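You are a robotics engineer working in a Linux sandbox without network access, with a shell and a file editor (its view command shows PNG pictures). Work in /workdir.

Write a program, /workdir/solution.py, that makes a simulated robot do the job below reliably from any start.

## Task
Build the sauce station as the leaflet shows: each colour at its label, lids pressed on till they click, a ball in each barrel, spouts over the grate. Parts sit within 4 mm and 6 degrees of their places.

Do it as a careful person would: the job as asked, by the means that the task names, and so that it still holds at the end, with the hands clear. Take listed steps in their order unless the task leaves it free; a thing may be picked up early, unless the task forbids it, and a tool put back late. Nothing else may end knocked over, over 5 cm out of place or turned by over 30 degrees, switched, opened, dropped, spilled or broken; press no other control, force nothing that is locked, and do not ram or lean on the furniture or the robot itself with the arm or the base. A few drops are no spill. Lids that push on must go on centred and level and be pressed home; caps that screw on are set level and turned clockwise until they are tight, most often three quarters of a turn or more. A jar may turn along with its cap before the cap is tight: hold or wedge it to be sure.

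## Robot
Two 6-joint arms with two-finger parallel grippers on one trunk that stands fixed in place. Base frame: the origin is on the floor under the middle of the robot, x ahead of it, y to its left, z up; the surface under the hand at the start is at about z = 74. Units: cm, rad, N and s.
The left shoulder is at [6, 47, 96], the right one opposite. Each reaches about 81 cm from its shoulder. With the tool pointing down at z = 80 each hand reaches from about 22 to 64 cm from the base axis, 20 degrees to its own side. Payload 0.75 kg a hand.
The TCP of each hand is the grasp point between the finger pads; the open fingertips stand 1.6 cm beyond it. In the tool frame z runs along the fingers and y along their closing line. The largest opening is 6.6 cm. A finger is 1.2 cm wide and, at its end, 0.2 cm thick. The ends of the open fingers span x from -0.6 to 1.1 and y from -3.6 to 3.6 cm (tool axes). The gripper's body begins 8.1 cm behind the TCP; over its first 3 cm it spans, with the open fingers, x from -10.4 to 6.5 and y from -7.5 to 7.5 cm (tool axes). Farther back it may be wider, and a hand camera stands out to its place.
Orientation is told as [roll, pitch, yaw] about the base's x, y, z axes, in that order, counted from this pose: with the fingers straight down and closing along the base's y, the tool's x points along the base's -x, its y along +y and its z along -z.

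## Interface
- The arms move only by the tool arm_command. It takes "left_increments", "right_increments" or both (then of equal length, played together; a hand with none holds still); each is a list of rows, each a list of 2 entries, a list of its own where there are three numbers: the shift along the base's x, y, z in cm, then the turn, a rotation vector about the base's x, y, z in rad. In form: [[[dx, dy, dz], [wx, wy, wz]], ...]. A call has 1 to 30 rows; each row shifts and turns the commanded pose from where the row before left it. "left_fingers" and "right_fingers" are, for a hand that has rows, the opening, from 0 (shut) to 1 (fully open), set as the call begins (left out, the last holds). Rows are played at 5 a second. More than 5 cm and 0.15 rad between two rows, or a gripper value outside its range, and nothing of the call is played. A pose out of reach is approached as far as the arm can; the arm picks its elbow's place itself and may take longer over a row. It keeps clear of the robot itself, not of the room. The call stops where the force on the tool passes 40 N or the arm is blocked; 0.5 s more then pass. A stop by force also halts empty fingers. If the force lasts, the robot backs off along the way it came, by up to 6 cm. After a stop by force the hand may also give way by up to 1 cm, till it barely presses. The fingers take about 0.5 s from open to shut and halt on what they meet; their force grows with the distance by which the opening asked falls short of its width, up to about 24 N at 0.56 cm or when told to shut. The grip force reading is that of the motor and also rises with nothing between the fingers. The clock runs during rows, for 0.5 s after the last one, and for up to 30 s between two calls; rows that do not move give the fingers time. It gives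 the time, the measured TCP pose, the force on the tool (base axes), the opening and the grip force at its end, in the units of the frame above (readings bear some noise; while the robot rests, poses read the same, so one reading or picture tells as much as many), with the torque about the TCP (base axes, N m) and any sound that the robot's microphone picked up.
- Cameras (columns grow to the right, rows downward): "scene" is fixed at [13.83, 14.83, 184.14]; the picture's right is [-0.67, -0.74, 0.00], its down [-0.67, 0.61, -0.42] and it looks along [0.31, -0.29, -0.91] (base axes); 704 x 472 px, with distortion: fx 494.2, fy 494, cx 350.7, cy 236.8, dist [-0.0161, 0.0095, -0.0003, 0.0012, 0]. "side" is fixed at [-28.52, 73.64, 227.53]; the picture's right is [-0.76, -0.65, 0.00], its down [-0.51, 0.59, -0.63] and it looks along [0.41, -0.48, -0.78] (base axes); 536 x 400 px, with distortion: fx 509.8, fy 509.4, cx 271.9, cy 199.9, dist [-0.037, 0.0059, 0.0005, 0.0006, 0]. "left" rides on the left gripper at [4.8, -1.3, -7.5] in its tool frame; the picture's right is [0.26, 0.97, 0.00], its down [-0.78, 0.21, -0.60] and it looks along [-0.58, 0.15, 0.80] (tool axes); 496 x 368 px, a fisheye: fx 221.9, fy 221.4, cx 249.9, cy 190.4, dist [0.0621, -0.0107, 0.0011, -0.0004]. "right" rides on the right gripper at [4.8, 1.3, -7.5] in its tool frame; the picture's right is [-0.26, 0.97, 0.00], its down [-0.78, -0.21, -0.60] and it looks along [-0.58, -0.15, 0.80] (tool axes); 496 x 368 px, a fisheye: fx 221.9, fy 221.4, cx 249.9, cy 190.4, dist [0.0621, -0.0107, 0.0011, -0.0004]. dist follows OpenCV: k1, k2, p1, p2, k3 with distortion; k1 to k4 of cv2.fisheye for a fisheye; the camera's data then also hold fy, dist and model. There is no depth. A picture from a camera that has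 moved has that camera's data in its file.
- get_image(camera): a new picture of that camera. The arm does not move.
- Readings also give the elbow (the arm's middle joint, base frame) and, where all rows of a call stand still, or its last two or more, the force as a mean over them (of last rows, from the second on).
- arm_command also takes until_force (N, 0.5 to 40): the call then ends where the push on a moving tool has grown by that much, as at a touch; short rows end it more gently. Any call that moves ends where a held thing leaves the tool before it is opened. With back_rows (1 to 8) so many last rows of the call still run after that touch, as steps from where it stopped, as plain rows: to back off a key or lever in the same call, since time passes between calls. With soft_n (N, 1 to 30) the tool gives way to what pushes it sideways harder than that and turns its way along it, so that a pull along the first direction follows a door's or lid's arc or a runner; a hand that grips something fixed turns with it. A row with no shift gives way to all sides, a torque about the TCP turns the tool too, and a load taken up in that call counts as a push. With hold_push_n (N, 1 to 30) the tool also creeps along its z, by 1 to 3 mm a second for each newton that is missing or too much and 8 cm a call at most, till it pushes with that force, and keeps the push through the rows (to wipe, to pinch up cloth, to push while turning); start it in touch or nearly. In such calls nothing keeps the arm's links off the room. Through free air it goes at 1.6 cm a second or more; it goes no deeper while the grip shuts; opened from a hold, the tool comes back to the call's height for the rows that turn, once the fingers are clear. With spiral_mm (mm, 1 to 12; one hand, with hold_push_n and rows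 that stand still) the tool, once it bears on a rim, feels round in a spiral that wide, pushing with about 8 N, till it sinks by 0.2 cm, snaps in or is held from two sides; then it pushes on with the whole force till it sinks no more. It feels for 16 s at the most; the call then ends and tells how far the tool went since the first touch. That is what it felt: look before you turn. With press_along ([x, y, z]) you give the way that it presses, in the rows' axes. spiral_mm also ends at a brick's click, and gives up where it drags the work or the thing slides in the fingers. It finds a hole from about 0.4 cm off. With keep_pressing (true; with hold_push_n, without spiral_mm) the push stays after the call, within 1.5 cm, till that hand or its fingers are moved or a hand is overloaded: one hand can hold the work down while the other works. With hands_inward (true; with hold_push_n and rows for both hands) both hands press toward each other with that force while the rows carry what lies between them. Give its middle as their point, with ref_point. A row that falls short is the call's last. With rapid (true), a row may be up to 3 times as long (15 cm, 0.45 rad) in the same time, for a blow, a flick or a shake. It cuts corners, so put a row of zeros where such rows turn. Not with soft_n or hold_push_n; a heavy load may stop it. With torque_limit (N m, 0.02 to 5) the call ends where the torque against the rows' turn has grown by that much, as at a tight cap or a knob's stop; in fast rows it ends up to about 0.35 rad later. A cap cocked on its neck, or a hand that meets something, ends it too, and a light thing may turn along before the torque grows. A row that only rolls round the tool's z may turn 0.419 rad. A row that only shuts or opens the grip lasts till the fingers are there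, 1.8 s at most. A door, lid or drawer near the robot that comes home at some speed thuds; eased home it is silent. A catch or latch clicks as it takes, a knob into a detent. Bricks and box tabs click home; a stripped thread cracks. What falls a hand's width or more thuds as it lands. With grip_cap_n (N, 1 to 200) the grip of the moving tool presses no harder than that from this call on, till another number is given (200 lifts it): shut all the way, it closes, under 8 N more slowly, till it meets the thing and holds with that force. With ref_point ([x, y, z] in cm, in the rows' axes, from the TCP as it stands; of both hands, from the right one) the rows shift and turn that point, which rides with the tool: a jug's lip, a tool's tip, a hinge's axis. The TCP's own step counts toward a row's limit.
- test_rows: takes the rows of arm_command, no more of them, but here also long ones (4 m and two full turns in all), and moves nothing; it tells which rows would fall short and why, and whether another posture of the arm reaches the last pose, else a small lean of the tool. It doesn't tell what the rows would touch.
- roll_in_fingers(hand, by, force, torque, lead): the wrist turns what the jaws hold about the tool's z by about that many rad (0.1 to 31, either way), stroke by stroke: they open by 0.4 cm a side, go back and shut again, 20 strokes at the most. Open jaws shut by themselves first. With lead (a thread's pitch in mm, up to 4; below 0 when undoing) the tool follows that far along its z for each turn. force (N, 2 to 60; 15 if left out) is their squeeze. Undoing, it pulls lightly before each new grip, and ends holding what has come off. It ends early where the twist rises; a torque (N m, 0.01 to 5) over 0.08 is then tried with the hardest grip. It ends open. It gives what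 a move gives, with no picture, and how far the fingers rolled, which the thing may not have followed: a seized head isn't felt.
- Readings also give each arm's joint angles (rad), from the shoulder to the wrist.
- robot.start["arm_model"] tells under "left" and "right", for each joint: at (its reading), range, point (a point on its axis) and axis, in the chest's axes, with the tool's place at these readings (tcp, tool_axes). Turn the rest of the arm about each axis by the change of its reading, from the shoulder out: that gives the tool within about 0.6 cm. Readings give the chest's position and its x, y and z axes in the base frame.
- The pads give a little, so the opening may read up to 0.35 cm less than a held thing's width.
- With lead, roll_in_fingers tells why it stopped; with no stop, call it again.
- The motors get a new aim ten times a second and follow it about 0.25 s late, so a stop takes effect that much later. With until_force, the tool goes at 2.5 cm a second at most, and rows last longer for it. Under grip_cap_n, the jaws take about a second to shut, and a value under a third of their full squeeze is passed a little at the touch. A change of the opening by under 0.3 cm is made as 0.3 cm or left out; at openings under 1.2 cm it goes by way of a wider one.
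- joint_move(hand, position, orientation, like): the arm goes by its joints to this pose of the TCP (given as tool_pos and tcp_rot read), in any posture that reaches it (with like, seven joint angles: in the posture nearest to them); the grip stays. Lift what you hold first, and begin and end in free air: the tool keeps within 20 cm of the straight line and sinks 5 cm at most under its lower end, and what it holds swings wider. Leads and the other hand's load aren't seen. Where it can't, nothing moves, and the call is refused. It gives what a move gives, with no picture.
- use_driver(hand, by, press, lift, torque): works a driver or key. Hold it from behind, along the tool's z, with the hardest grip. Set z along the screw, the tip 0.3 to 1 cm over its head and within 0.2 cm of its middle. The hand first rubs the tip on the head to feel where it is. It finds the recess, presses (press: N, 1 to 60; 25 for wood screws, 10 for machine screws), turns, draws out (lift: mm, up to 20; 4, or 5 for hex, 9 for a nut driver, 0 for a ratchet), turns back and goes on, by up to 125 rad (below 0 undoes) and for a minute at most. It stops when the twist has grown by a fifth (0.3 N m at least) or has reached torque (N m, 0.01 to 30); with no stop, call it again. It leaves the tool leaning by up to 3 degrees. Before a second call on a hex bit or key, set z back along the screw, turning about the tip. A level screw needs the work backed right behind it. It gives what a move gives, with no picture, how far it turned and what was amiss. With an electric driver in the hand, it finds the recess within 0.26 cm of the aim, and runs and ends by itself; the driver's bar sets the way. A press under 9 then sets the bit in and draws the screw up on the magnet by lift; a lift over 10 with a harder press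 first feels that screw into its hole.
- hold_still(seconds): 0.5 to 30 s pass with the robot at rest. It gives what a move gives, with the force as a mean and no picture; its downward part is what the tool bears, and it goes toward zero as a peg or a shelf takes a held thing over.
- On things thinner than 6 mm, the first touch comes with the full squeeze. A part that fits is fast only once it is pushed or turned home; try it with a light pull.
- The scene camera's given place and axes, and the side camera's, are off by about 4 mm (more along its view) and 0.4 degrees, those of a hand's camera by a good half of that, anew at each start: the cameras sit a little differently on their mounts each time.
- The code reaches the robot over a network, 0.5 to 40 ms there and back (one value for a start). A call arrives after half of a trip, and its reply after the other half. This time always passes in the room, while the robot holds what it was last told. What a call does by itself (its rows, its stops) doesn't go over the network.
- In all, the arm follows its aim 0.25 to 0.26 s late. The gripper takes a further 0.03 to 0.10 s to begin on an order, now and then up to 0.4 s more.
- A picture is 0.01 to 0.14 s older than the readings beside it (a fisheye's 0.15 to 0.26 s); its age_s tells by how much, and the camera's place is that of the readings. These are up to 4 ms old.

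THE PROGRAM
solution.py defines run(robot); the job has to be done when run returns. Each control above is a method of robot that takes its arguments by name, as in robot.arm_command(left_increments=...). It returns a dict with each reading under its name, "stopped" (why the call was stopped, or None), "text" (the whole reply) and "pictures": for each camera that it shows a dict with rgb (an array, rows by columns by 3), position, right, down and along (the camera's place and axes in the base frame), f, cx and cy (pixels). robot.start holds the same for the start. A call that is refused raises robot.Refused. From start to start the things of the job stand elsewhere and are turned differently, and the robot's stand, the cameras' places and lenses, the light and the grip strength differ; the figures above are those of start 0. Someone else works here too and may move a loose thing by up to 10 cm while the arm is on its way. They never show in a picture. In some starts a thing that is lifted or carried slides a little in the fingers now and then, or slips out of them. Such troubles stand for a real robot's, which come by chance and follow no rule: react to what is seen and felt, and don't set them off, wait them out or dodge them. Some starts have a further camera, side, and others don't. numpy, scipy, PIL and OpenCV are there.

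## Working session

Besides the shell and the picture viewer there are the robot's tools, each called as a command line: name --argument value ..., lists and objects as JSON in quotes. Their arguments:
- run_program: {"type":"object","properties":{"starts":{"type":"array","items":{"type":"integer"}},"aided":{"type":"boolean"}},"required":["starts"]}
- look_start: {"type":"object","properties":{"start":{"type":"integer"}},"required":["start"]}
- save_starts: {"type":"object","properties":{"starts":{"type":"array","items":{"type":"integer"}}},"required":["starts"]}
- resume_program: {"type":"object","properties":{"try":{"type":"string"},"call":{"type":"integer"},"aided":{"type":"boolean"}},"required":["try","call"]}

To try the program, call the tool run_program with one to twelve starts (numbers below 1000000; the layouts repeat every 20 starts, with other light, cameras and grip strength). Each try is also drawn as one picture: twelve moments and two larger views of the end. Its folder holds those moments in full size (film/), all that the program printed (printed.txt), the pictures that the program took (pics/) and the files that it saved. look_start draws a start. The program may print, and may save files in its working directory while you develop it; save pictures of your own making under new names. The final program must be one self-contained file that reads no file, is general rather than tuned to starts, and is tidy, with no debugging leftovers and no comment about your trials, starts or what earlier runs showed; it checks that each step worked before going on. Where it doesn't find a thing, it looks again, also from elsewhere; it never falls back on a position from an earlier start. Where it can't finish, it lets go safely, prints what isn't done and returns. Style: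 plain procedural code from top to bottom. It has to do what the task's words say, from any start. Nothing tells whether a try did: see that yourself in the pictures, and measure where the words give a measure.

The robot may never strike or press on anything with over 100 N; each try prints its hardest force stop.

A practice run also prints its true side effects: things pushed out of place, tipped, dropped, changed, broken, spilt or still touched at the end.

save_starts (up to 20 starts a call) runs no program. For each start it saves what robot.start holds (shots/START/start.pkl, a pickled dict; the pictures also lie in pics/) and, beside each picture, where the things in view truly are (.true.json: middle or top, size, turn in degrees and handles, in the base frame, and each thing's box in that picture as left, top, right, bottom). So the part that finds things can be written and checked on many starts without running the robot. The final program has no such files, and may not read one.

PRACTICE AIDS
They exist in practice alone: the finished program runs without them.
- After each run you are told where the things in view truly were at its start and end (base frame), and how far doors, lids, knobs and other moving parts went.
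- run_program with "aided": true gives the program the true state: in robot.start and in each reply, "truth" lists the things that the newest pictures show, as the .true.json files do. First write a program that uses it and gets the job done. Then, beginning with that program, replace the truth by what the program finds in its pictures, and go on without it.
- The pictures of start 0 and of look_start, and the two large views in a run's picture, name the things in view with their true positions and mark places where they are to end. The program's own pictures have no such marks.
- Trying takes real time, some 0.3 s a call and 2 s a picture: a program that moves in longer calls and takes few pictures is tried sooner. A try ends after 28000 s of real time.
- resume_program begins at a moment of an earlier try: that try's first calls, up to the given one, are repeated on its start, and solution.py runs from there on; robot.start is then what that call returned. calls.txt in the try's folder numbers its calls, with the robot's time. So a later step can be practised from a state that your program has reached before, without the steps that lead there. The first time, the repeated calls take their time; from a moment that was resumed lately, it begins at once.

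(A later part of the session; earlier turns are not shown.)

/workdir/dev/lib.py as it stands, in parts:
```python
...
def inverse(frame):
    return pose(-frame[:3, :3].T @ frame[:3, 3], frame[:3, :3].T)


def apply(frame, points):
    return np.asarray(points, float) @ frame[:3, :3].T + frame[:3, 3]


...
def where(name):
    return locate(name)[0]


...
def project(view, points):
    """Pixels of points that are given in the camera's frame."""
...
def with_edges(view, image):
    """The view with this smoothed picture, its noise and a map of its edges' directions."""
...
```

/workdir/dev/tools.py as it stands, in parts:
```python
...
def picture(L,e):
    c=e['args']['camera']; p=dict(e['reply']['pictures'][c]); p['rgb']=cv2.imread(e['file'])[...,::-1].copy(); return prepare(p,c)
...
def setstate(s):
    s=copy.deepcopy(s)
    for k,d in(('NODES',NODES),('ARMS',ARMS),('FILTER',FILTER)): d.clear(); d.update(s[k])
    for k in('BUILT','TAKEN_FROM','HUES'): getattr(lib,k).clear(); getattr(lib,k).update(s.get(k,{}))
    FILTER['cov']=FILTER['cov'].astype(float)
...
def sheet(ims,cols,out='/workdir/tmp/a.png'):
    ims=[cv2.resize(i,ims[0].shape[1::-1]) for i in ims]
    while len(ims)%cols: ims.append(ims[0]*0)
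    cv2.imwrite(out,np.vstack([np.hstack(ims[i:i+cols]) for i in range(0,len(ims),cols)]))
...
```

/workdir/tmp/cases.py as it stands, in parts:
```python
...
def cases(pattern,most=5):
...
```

View /workdir/tmp/a.png

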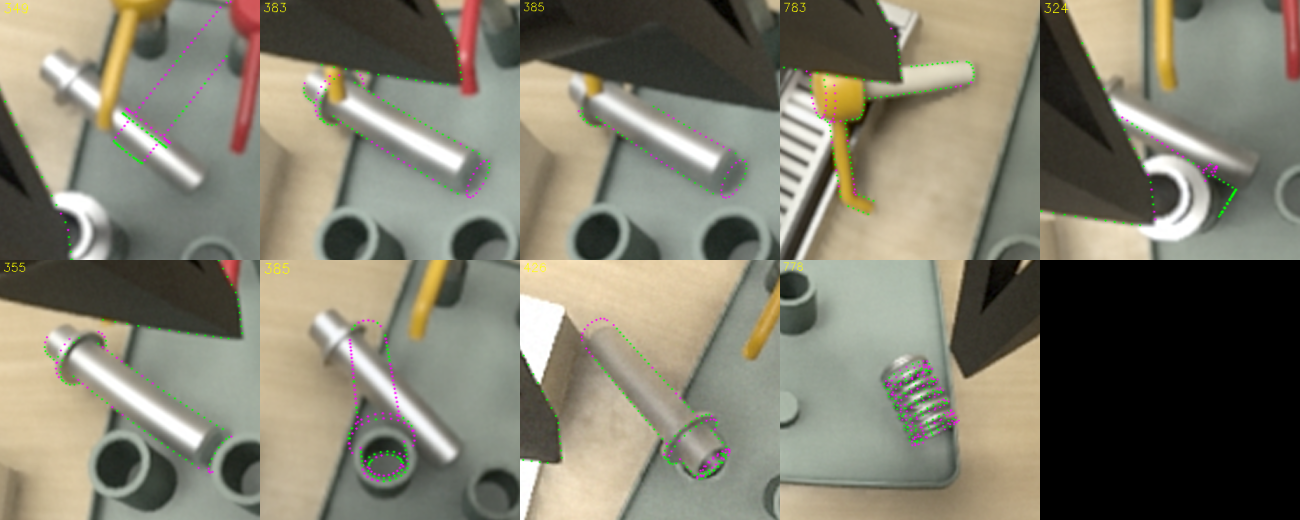

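```bash
cd /workdir && cat > tmp/t32.py <<'EOF'
from cases import *
C=[c for c in cases(["019*","018_start170"]) if c[1]['call'] in (349,383,355,385,426,783,778,719,435)]; ims=[]
for L,e,n,t in C:
    setstate(e['state']); v=picture(L,e); loc=apply(inverse(where(v['camera'])),t['centre']); c=project(v,loc); h=v['f']*9/np.linalg.norm(loc); s=130/2/h
    logs=np.log(cv2.GaussianBlur(v['rgb'].astype(np.float32)+8,(0,0),1.0)); hue_=logs-logs.mean(2,keepdims=True)
    row=[]
    for img in (v['image'],400*hue_,200*hue_+0.35*v['image'].mean(2,keepdims=True)):
        w=with_edges(v,img.astype(np.float32)); E=np.hypot(*np.moveaxis(w['edges'],2,0)); row.append(np.repeat((255*np.clip(E,0,1)).astype(np.uint8)[...,None],3,2))
    row.insert(1,np.clip(128+600*hue_[...,::-1],0,255).astype(np.uint8))
    ims.append(np.vstack([cv2.warpAffine(r,np.array([[s,0,65-s*c[0]],[0,s,65-s*c[1]]]),(130,130))[::-1,::-1] for r in row]))
sheet(ims,len(ims))
EOF
./py tmp/t32.py
```

```text
(no output)
```

View /workdir/tmp/a.png

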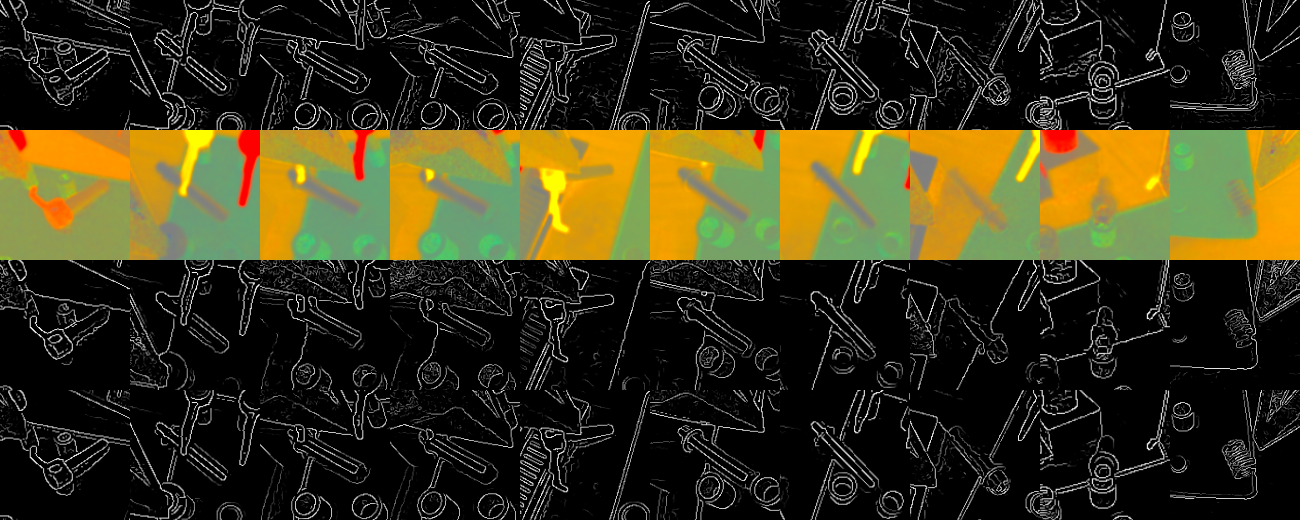

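```bash
cd /workdir && wc -l src/*.py && cat src/i_job.py
```

```text
   144 src/a_geometry.py
   142 src/b_shapes.py
   115 src/c_state.py
   304 src/d_vision.py
   151 src/e_motion.py
   345 src/f_search.py
   215 src/g_plan.py
   177 src/h_slide.py
   531 src/i_job.py
  2124 total


# ---------------------------------------------------------------- building

STEPS = (("grate", "right"), ("jar", "left"), ("lid", "left"), ("barrel", "right"),
         ("ball", "left"), ("spring", "right"), ("plunger", "right"))
# What a part goes into, the height of that thing's mouth, and how far the part's foot sinks below it.
SEATS = {"grate": ("station", APRON_TOP, APRON_TOP - RECESS_FLOOR), "jar": ("station", BLOCK_TOP, BLOCK_TOP - HOLE_FLOOR),
         "lid": ("jar", JAR_TOP, LID_RIM), "barrel": ("lid", LID_TOP, FLANGE_LOW), "ball": ("barrel", BARREL_TOP, -0.15),
         "spring": ("barrel", BARREL_TOP, BARREL_TOP - FLANGE_HIGH),
         "plunger": ("barrel", BARREL_TOP, BARREL_TOP - FLANGE_HIGH - SPRING_TOP + HEAD_LOW)}
GRATE_ROLL, PRESS_WIDTH, PRESS_TIP = 0.28, 3.9, np.array([0.75, 0, FINGERTIP])


def seat(kind, hole):
    """The thing that a part goes into, and the middle of its mouth in that thing's frame."""
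    base, height, _ = SEATS[kind]
    if base != "station":
        return BUILT[base, hole], np.array([0, 0, height])
    return base, np.array([(hole - 1) * HOLE_PITCH, HOLE_Y if kind == "jar" else (RECESS_FRONT + RECESS_BACK) / 2, height])


def over_seat(kind, hole, gap, turn=0.0):
    """A part's pose with its foot so far above the mouth; the grate is rolled away from the block."""
    base, mouth = seat(kind, hole)
    frame = flat_pose(*(apply(where(base), mouth) + (0, 0, gap)), yaw_of(where("station")))
    if kind == "grate":
        frame = frame @ pose((0, -GRATE_Y, 0.2), spin(0, GRATE_ROLL)) @ pose((0, GRATE_Y, 0))
    return frame @ flat_pose(0, 0, 0, turn)


def sink_of(name):
    """How far a held part is lowered into its seat; fingers on a plunger's rod have to stop over the spring."""
    return SEATS[NODES[name]["kind"]][2] - (HEAD_LOW - ROD_GRIP[0] + 1.2) * by_rod(name)


def hover_gap(kind):
    return 4.2 if kind == "plunger" else 2.0


def offset(name, hole, gap):
    """How far a part's foot is from where it should be at this height over the mouth."""
    return where(name)[:3, 3] - over_seat(NODES[name]["kind"], hole, gap)[:3, 3]


def tool_for(name, frame):
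    return frame @ inverse(NODES[name]["pose"])


def holds(hand, name):
    """Whether the fingers stand as they do round this part; on a ball's seat ring they stand a little wider."""
    kind = NODES[name]["kind"]
    return -0.6 < ARMS[hand]["width"] - grip_of(name)[2] < (-0.05 if kind == "ball" else 0.4)


def set_loose(name, frame):
    put(name, "table", inverse(where("table")) @ frame, resting_spread(NODES[name]["kind"], frame))


def let_fall(name):
    """Notes that a part is loose again, probably under where it last was."""
    frame = where(name)
    set_loose(name, flat_pose(*frame[:2, 3], ground(frame[None, :3, 3])[0], yaw_of(frame)))


def seek(robot, hand, name):
    """Looks for a loose part from several sides, and over the whole table where that fails."""
    least_match = LEAST_MATCH[NODES[name]["kind"]]
    for eye, down, distance, aside in ((hand, 1.1, 24, 0), (hand, 0.8, 28, 0.7), (OTHER[hand], 0.8, 28, 0), (hand, 0.9, 24, -0.7)) * 2:
        place = apply(where(name), middle_of(NODES[name]["kind"]))
        view = show(robot, eye, place[None], down, distance, bearing(eye, place) + aside)
        if view:
            review(view)
            if NODES[name]["sure"] or search(view, name, place, 16, least_match + 0.1, fallen=True):
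                return
        if eye != hand:
            search(overview(robot), name, where("station")[:3, 3], 45, least_match, fallen=True)
            NODES[name]["sure"] = False
    raise Mishap(f"the {NODES[name]['kind']} cannot be found")


def choose_grip(usual, name, hole):
    """The hand for a part, and that hand's pose in the part's frame."""
    kind = NODES[name]["kind"]
    for hand in (usual, OTHER[usual]):
        hold, cost = plan_grip(hand, name, over_seat(kind, hole, -sink_of(name)), sink_of(name) + hover_gap(kind))
        note("plan", name, hand, cost, np.degrees(np.pi - lean_of(hold)))  #dev
        if np.isfinite(cost):
            return hand, hold
    NODES[name]["sure"] = False
    raise Mishap(f"the {kind} is out of reach")


def reach_for(robot, hand, name, hold):
    """Brings the open fingers over a part and checks it there; gives the tool's pose for the grip."""
    kind, planned = NODES[name]["kind"], where(name)
    above = apply(planned, SHAPES[kind]["edges"][:, :3])[:, 2].max() - apply(planned @ hold, (0, 0, grip_of(name)[1]))[2] + 2.2
    ready = raised(hand, posture(hand, planned @ hold), above + 3)
    if clearances(hand, [ready, raised(hand, ready, 6)])[OTHER[hand]].min() < 3:
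        travel(robot, OTHER[hand], home(OTHER[hand]))
    travel(robot, hand, ready, FULL_WIDTH)
    sync(robot, hand)
    for last in (False, True):
        view = look(robot, hand)
        review(view)
        if kind == "grate" and not last and search(view, name, where(name)[:3, 3], 4, LEAST_MATCH[kind]):
            observe(view)
        note("before", name, match(view, name))  #dev
        NODES[name]["sure"], frame = shows(view, name), where(name)
        if kind not in ("grate", "plunger"):
            frame = frame @ flat_pose(0, 0, 0, -yaw_of(inverse(planned) @ frame))
        expect(NODES[name]["sure"] and np.linalg.norm((frame - planned)[:3, 3]) < 2 and np.linalg.norm(turn_between(planned, frame)) < 0.2,
               f"the {kind} is not where it was")
        if not last:
            glide(robot, hand, shifted(frame @ hold, (0, 0, above)), width=opening(name, 1.2))
    settle(robot, hand, shifted(frame @ hold, (0, 0, above)), (0, 0, 0), 0.2, 0.6)
    return frame @ hold


def close_on(robot, hand, name, goal):
    """Lowers the fingers round a part and shuts them; higher up again where they meet a ball's seat ring."""
    kind = NODES[name]["kind"]
    glide(robot, hand, goal, 0.9, opening(name, 0.8))
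    note("down", (where(hand) - goal)[:3, 3])  #dev
    expect(np.linalg.norm((where(hand) - goal)[:3, 3]) < 1.1, f"the fingers do not get round the {kind}")
    for lift in (0, 0.15, 0.3):
        settle(robot, hand, shifted(goal, (0, 0, lift)), (0, 0, 0), 0.12, 0.09 if kind == "ball" else 0.22)
        note("at grip", (inverse(goal) @ where(hand))[:3, 3])  #dev
        expect(np.linalg.norm((where(hand) - goal)[:3, 3]) < 0.55, f"the fingers do not get round the {kind}")
        play(robot, hand, [], 0, rest=6)
        note("grip", kind, ARMS[hand]["width"])  #dev
        if holds(hand, name) or kind != "ball" or ARMS[hand]["width"] < BALL_R:
            break
        play(robot, hand, [], opening(name, 0.6), rest=4)
    NODES[name]["sure"] = False
    expect(holds(hand, name), f"the fingers missed the {kind}")


def fetch(robot, usual, name, hole, colour):
    """Takes a part from where it is and lifts it clear."""
    kind = NODES[name]["kind"]
    hand, hold = choose_grip(usual, name, hole)
    goal = reach_for(robot, hand, name, hold)
    expect(colour is None or by_colour(kind)[colour] == name, f"the {kind} has another colour")
    close_on(robot, hand, name, goal)
    TAKEN_FROM[name], held = where(name), inverse(where(hand)) @ where(name)
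    put(name, hand, shifted(held, (0, -apply(held, (0, 0, grip_of(name)[0]))[1], 0)), spread(0.15, 0.12, 0, 0))
    swing(name, 5 if has_fallen(name) else 1.5)
    rise(robot, hand, max(6, way_out(name)))
    unsettle("jar tray" if kind in ("jar", "lid", "ball") else "pump tray", 0.2)
    view = look(robot, hand)
    note("lifted", name, match(view, name), ARMS[hand]["width"])  #dev
    expect(holds(hand, name), f"the {kind} slipped out")


def way_out(name):
    """How far a held part has to rise to be clear of any seat that it may be in."""
    kind = NODES[name]["kind"]
    feet = np.array([over_seat(kind, hole, 0)[:3, 3] for hole in range(3) if SEATS[kind][0] == "station" or (SEATS[kind][0], hole) in BUILT])
    near = feet[np.linalg.norm((feet - where(name)[:3, 3])[:, :2], axis=1) < 3]
    return near[0, 2] + hover_gap(kind) - where(name)[2, 3] if len(near) else 0


def let_go(robot, hand, name):
    """Opens the fingers, and draws them out from under the head of a plunger that they have held by its rod."""
    under_head = by_rod(name) and not lies(where(name))
    play(robot, hand, [], opening(name, 1.5 if under_head else 0.4), rest=4)
    set_loose(name, where(name))
    if under_head:
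        glide(robot, hand, shifted(where(hand), -3 * unit(where(hand)[:3, 2] * (1, 1, 0))), 0.6, free=False)


def watch(robot, hand, frame, name, postures):
    """Has the other hand look at a held part's foot as it will be in this pose, clear of these postures."""
    sights = np.r_[ring(grip_of(name)[2] / 2, 0, 10)[:, :3], ring(0.8, 1.5, 6)[:, :3]]
    show(robot, OTHER[hand], apply(frame, sights), 0.55, 17, None, postures)


def put_back(robot, hand, name):
    """Sets a held part down where it was taken from."""
    above = shifted(TAKEN_FROM[name], (0, 0, SOCKET_TOP + 0.5))
    postures = [posture(hand, tool_for(name, frame)) for frame in (above, TAKEN_FROM[name])]
    watch(robot, hand, above, name, postures + [raised(hand, postures[0], 4)])
    travel(robot, hand, raised(hand, postures[0], 2))
    unsettle(name, 0.5)
    for _ in range(3):
        for camera in HANDS:
            look(robot, camera)
        settle(robot, hand, tool_for(name, above), NODES[name]["pose"][:3, 3], 0.08, 0.5)
    glide(robot, hand, tool_for(name, TAKEN_FROM[name]), 0.5, free=False)
    expect(where(name)[2, 3] - TAKEN_FROM[name][2, 3] < 1.0, f"the {NODES[name]['kind']} cannot be put back")
    let_go(robot, hand, name)
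    rise(robot, hand, 6)


def line_up(robot, hand, name, hole, turn):
    """Brings a held part to just over its seat, under the eyes of both hands."""
    kind = NODES[name]["kind"]
    loosen(name, spread(0.08, 0.08, 0, 0))
    swing(name, 2)
    for attempt in range(7):
        views = [look(robot, camera) for camera in HANDS]
        miss, lean = offset(name, hole, 0.5), turn_between(where(name), over_seat(kind, hole, 0, turn))
        note("align", miss, np.degrees(lean), [match(view, name) for view in views], [match(view, "station") for view in views])  #dev
        expect(holds(hand, name), f"the {kind} slipped out")
        expect(any(shows(view, "station") for view in views), "the station is not where it was")
        if kind != "ball" and not any(shows(view, name) for view in views):
            unsettle(name, 2)
        elif attempt and np.hypot(*miss[:2]) < 0.07 + 0.02 * attempt and abs(miss[2]) < 0.45 and np.hypot(*lean[:2]) < 0.04:
            return
        else:
            if np.hypot(*miss[:2]) > 0.5 and miss[2] > 0.5:
                glide(robot, hand, tool_for(name, over_seat(kind, hole, 0.5 + miss[2], turn)), 0.8)
            settle(robot, hand, tool_for(name, over_seat(kind, hole, 0.5, turn)), NODES[name]["pose"][:3, 3], 0.06)
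    raise Mishap(f"the {kind} cannot be lined up")


def lower(robot, hand, name, hole, turn):
    """Lowers a part into its seat in stages, and checks at each that it has not caught."""
    kind, sink = NODES[name]["kind"], sink_of(name)
    for depth, step in [(1.2, 0.4), (sink, 0.8)] if sink > 2 else [(sink, 0.3)]:
        beyond = 0.25 if depth == sink and kind != "ball" else 0
        glide(robot, hand, tool_for(name, over_seat(kind, hole, -depth - beyond, turn)), step, free=False)
        loosen(name, spread(0.03, 0.2, 0, 0))
        swing(name, 0.5)
        view = look(robot, OTHER[hand])
        miss = offset(name, hole, -depth)
        note("lowered", depth, miss, np.degrees(lean_of(where(name))), match(view, name))  #dev
        expect(holds(hand, name), f"the {kind} slipped out")
        expect(miss[2] < (0.45 if depth == sink else 0.8) and np.hypot(*miss[:2]) < (0.9 if sink > 1 else 0.45),
               f"the {kind} does not go in")


def inspect(robot, name):
    """Whether a part is seen in or at its seat; looks from other sides and more widely before it says no."""
    top = apply(where(name), [(0, 0, SHAPES[NODES[name]["kind"]]["edges"][:, 2].max())])
    for aside in (None, 0.6, -0.6, 0):
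        for eye in HANDS:
            view = look(robot, eye) if aside is None else show(robot, eye, top, 0.8, 20, bearing(eye, top[0]) + aside)
            if view and NODES[name]["kind"] == "plunger" and turn_to_fit(view, name):
                observe(view)
            note("inspect", name, eye, view and match(view, name))  #dev
            NODES[name]["sure"] |= bool(view and shows(view, name))
        if NODES[name]["sure"]:
            return True
        if aside:
            unsettle(name, 1.5)
    return False


def sits_right(name, hole):
    """Whether a part is believed to be in its seat, level and turned the right way."""
    kind, frame = NODES[name]["kind"], where(name)
    base, mouth = seat(kind, hole)
    miss, yaw = frame[:3, 3] - apply(where(base), mouth - (0, 0, SEATS[kind][2])), wrap(yaw_of(frame) - yaw_of(where("station")))
    note("placed", name, miss, np.degrees(lean_of(frame)), np.degrees(yaw))  #dev
    return (np.hypot(*miss[:2]) < 0.4 and abs(miss[2]) < (0.45 if kind == "lid" else 0.35)
            and lean_of(frame) < 0.09 and (kind != "plunger" or abs(yaw) < 0.065))


def unseat(name):
    """Notes that a part has to be taken up again from where it is."""
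    set_loose(name, where(name))
    NODES[name]["sure"] = True


def turn_ball(hand, name, hole):
    """A ball has no axis, so the hand may hold it over its seat at any tilt."""
    grips = [grip_on(name, tilt, azimuth) for tilt in TILTS for azimuth in AROUND]
    costs = posture_costs(hand, [over_seat("ball", hole, 0.15) @ grip for grip in grips], opening(name, 0.4), (0, 1.5, 3))
    turn = grips[(costs + 2 * np.repeat(TILTS, len(AROUND)) ** 2).argmin()][:3, :3].T
    put(name, hand, pose(apply(NODES[name]["pose"], (0, 0, BALL_R)) - BALL_R * turn[:, 2], turn), spread(0.05, 0.05, 0, 0))


def choose_turn(hand, name, hole):
    """How a held part is best turned in its seat; a plunger that can only go in askew is set right afterwards."""
    kind, sink = NODES[name]["kind"], sink_of(name)
    turns = np.array([0, np.pi]) if kind == "grate" else AROUND
    costs = posture_costs(hand, [tool_for(name, over_seat(kind, hole, -sink, turn)) for turn in turns], opening(name, 0.4),
                          (0, 2.5, sink + hover_gap(kind)), has_fallen(name))
    if kind == "plunger":
        costs += np.where(abs(np.sin(turns)) > 0.9, np.inf, (6 if by_rod(name) else 30) * (turns != 0) + wrap(turns) ** 2)
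    note("place", name, hole, costs.min(), np.degrees(turns[costs.argmin()]))  #dev
    expect(np.isfinite(costs.min()), f"the {kind}'s seat is out of reach")
    return turns[costs.argmin()]


def place(robot, hand, name, hole):
    """Carries a held part to its seat, lines it up, lowers it, lets go and checks it."""
    kind = NODES[name]["kind"]
    if kind == "ball":
        turn_ball(hand, name, hole)
    turn = choose_turn(hand, name, hole)
    postures = [posture(hand, tool_for(name, over_seat(kind, hole, gap, turn))) for gap in (0.5, hover_gap(kind), -sink_of(name))]
    watch(robot, hand, over_seat(kind, hole, 0.5), name, postures + [raised(hand, postures[2], 6)])
    travel(robot, hand, posture(hand, tool_for(name, over_seat(kind, hole, hover_gap(kind), turn))))
    line_up(robot, hand, name, hole, turn)
    HEARD.clear()
    lower(robot, hand, name, hole, turn)
    let_go(robot, hand, name)
    base, mouth = seat(kind, hole)
    put(name, base, flat_pose(*(mouth - (0, 0, SEATS[kind][2])), yaw_of(inverse(where(base)) @ where(name))),
        spread(0.12, 0.15, 1, 4 * (kind in YAW_STEPS)))
    unsettle("station", 0.1)
    rise(robot, hand, 4)
    rise(robot, hand, 2, FULL_WIDTH)
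    confirm(robot, name, hole)


def confirm(robot, name, hole):
    """Counts a part as built in if it is seen to sit right, and as loose if not."""
    kind = NODES[name]["kind"]
    BUILT.pop((kind, hole), None)
    if not (ball_inside(robot, name, hole) if kind == "ball" else inspect(robot, name)):
        let_fall(name)
        raise Mishap(f"the {kind} is not in its seat")
    if kind != "ball" and not sits_right(name, hole):
        unseat(name)
        raise Mishap(f"the {kind} does not sit right")
    BUILT[kind, hole] = name


def dark_disc(view, barrel):
    """Whether a dark disc of a ball's size shows at the bottom of a barrel, whose bare floor is light."""
    shifts = np.array([[(x, y, 0)] for x, y in product(np.linspace(-0.3, 0.3, 7), repeat=2)])
    rims = [project(view, apply(relative(view, barrel)[0], shifts + ring(r, BALL_SEAT, 24)[:, :3])) for r in (0.6, 1.0)]
    inside, outside = (sample(view["rgb"].astype(np.float32), rim).mean(2) + 1 for rim in rims)
    note("bore", match(view, barrel), np.percentile(outside / inside, 20, axis=1).max(), " ".join(HEARD))  #dev
    return np.percentile(outside / inside, 20, axis=1).max() > 1.095


def ball_inside(robot, name, hole):
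    """Looks straight down a barrel, and counts this ball as built in if one lies there."""
    barrel = BUILT["barrel", hole]
    for hand in HANDS:
        travel(robot, OTHER[hand], home(OTHER[hand]))
        joints = overhead(hand, apply(where(barrel), (0, 0, BARREL_TOP)))
        if joints is not None:
            travel(robot, hand, joints, FULL_WIDTH)
            view = look(robot, hand)
            if shows(view, barrel) and dark_disc(view, barrel):
                put(name, barrel, flat_pose(0, 0, BALL_SEAT - BALL_R), np.zeros(6))
                NODES[name]["lost"], BUILT["ball", hole] = True, name
                return True
    return False


def press_lid(robot, hand, name):
    """Presses on a lid with both fingertips, harder and harder, until it clicks."""
    arm, top = ARMS[hand], apply(where(name), (0, 0, LID_TOP))
    turns = [tool_turn(bearing(hand, top) + aside, tilt) for aside in (0, -0.3, 0.3) for tilt in TILTS[2:]]
    costs = posture_costs(hand, [pose(top + (0, 0, 0.3) - turn @ PRESS_TIP, turn) for turn in turns], PRESS_WIDTH, (0, 2.5, 4))
    costs += [2 * (np.pi - lean_of(turn)) ** 2 for turn in turns]
    expect(np.isfinite(costs.min()), "the lid is out of reach")
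    turn = turns[costs.argmin()]
    travel(robot, hand, posture(hand, pose(top + (0, 0, 2.5) - turn @ PRESS_TIP, turn)), PRESS_WIDTH)
    expect(any([shows(look(robot, camera), name) for camera in HANDS]), "the lid is not where it was")
    top = apply(where(name), (0, 0, LID_TOP))
    settle(robot, hand, pose(top + (0, 0, 0.5) - turn @ PRESS_TIP, turn), PRESS_TIP, 0.12)
    touch = posture(hand, pose(top - turn @ PRESS_TIP, turn))
    torque = joint_torques(hand, touch, top, (0, 0, -1))
    rest = touch - expected_lag(hand, touch, np.sign(torque))
    for force in (3, 9, 15, 21, 27):
        play(robot, hand, np.linspace(arm["aim"], rest + force * torque / STIFFNESS, 5)[1:])
        slide = apply(where(hand), PRESS_TIP) - top
        note("press", force, slide, arm["force"], " ".join(HEARD))  #dev
        if "snap" in HEARD and force > 12 or np.linalg.norm(slide) > 1.0:
            break
    play(robot, hand, np.linspace(arm["aim"], rest, 6)[1:])
    unsettle("station", 0.2)
    rise(robot, hand, 4)
    expect("snap" in HEARD, "the lid does not click")


def recover(robot):
    """Takes the hands clear after a mishap, and notes what they have lost."""
    for hand in HANDS:
        for name in carried(hand):
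            if not holds(hand, name):
                let_fall(name)
        if not carried(hand) and ARMS[hand]["width"] < FULL_WIDTH - 0.3:
            play(robot, hand, [], min(ARMS[hand]["width"] + 1.0, FULL_WIDTH), rest=3)
        rise(robot, hand, max([3] + [way_out(name) for name in carried(hand)]))
    for name in FURNITURE:
        unsettle(name, 0.3)


def part_for(hand, kind, hole, colour):
    """The part for a seat: the one that is in it or in a hand, else the one of this colour or the handiest."""
    if (kind, hole) in BUILT or in_hand():
        return BUILT.get((kind, hole)) or in_hand()[0]
    if colour:
        expect(is_loose(by_colour(kind)[colour]), f"there is no {colour} {kind} left")
        return by_colour(kind)[colour]
    loose = [name for name in things() if NODES[name]["kind"] == kind and is_loose(name)]
    return min(loose, key=lambda name: 20 * (not NODES[name]["sure"]) - 40 * (way_out(name) > 0 and np.hypot(*offset(name, hole, 0)[:2]) < 3)
               + min(plan_grip(hand, name, over_seat(kind, hole, 0), 3)[1], 30))


def assemble(robot, usual, kind, hole, colour):
    """Puts one part into its seat; after a mishap it goes on from what it then sees, and after three with a new grip."""
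    name, trouble, failures_in_hand = None, None, 0
    for _ in range(12):
        try:
            if trouble:
                recover(robot)
                failures_in_hand = failures_in_hand + 1 if in_hand() else 0
                if "station" in str(trouble):
                    find_station(robot, OTHER[usual])
                if failures_in_hand >= 3:
                    put_back(robot, NODES[in_hand()[0]]["parent"], in_hand()[0])
                if kind == "ball" and name in TAKEN_FROM and not in_hand() and ball_inside(robot, name, hole):
                    return
                if name and colour is None and is_loose(name) and not NODES[name]["sure"]:
                    with suppress(Mishap):
                        seek(robot, usual, name)
            name = part_for(usual, kind, hole, colour)
            if is_loose(name):
                if not NODES[name]["sure"]:
                    seek(robot, usual, name)
                fetch(robot, usual, name, hole, colour)
            if (kind, hole) not in BUILT:
                place(robot, NODES[name]["parent"], name, hole)
            if kind == "lid":
                press_lid(robot, usual, name)
            return
        except Mishap as mishap:
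            note("MISHAP", name, mishap)  #dev
            print("mishap", _Proxy.calls, name, str(mishap)[:90].replace("stopped in ", "").split(";")[0])  #dev
            trouble = mishap
    raise trouble


def find_furniture(robot):
    """Finds the jar tray on the left, the pump tray on the right and the station between them."""
    areas = {"jar tray": (38, 22, TABLE_Z), "pump tray": (45, -34, TABLE_Z), "station": (48, -4, TABLE_Z)}
    for name, centre in areas.items():
        put(name, "table", flat_pose(*centre[:2]), STANDING[name], name)
        NODES[name]["lost"] = True
    view = photograph(robot, "scene")
    for name, centre in areas.items():
        search(view, name, np.array(centre), 25, 0.3)
    if things():
        observe(view)
    for name, hand, down in product(areas, HANDS, (1.1, 0.8)):
        joints = viewpoint(hand, np.array([areas[name]]), down, 44) if NODES[name]["lost"] else None
        if joints is not None:
            travel(robot, hand, joints)
            search(photograph(robot, hand), name, np.array(areas[name]), 30, LEAST_MATCH[name])
            travel(robot, hand, home(hand))
    for name in areas:
        expect(name in things(), f"the {name} cannot be found")


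def survey(robot):
    """Finds the trays, the station and the parts."""
    for hand in HANDS:
        sync(robot, hand)
        follow(robot, hand, swing_path(ARMS[hand]["joints"], home(hand)), FULL_WIDTH)
    find_furniture(robot)
    lay_out_kit()
    for hand, tray, middle in (("left", "jar tray", (0, 10, 3)), ("right", "pump tray", (3, 3, 5))):
        target = apply(where(tray), [middle])
        for down, aside in ((1.1, 0), (0.8, 0.5 if hand == "left" else -0.5)):
            view = show(robot, hand, target, down, 32, bearing(hand, target[0]) + aside)
            if view:
                review(view)
        travel(robot, hand, home(hand))


def read_labels(robot):
    """The colour that each hole's label asks for."""
    for hand, aside in product(("right", "left"), (0, 0.5, -0.5)):
        if all(f"label {hole}" in HUES for hole in range(3)):
            break
        show(robot, hand, apply(where("station"), [(x, BLOCK_FRONT - 0.2, 5) for x in (-9, 0, 9)]), 0.6, 26,
             yaw_of(where("station")) + np.pi / 2 + aside)
    expect(sum(f"label {hole}" in HUES for hole in range(3)) >= 2, "the labels cannot be read")
    return {int(label[-1]): colour for colour, label in by_colour("label").items()}


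def holes_for(kind, hand):
    """The holes in the order in which a hand does them, the farthest first."""
    if kind == "grate":
        return [1]
    return sorted(range(3), key=lambda hole: -np.linalg.norm(over_seat("jar", hole, 0)[:3, 3] - SHOULDER[hand]))


def check_spouts(robot, labels):
    """Looks at the plungers once more, as a hand at one may have brushed another, and sets right any that has turned."""
    for hole in holes_for("plunger", "right"):
        name = BUILT["plunger", hole]
        travel(robot, "left", home("left"))
        loosen(name, spread(0.02, 0.05, 0.2, 3))
        NODES[name]["sure"] = False
        show(robot, "right", apply(where(name), [(0, y, SPOUT_Z) for y in (0, -3, -6)]), 1.0, 20)
        try:
            confirm(robot, name, hole)
        except Mishap as mishap:
            print("mishap", _Proxy.calls, name, mishap)  #dev
            assemble(robot, "right", "plunger", hole, labels[hole])


def withdraw(robot):
    """Sets down whatever is still held and takes both hands clear."""
    for name in in_hand():
        with suppress(Mishap):
            put_back(robot, NODES[name]["parent"], name)
    for hand in HANDS * 2:
        with suppress(Mishap):
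            travel(robot, hand, home(hand), None if carried(hand) else FULL_WIDTH)


def run(robot):
    begin(robot.start)
    to_do = [kind for kind, _ in STEPS]
    try:
        survey(robot)
        bring_station_near(robot)
        labels = read_labels(robot)
        note(labels)  #dev
        for kind, hand in STEPS:
            for hole in holes_for(kind, hand):
                assemble(robot, hand, kind, hole, labels[hole] if kind in ("jar", "lid", "plunger") else None)
            if kind == "plunger":
                check_spouts(robot, labels)
            to_do.remove(kind)
        print("The sauce station is built.")
    except (Mishap, robot.Refused) as trouble:
        print(f"Stopped because {trouble}. Steps not done: {', '.join(to_do)}.")
    withdraw(robot)
```

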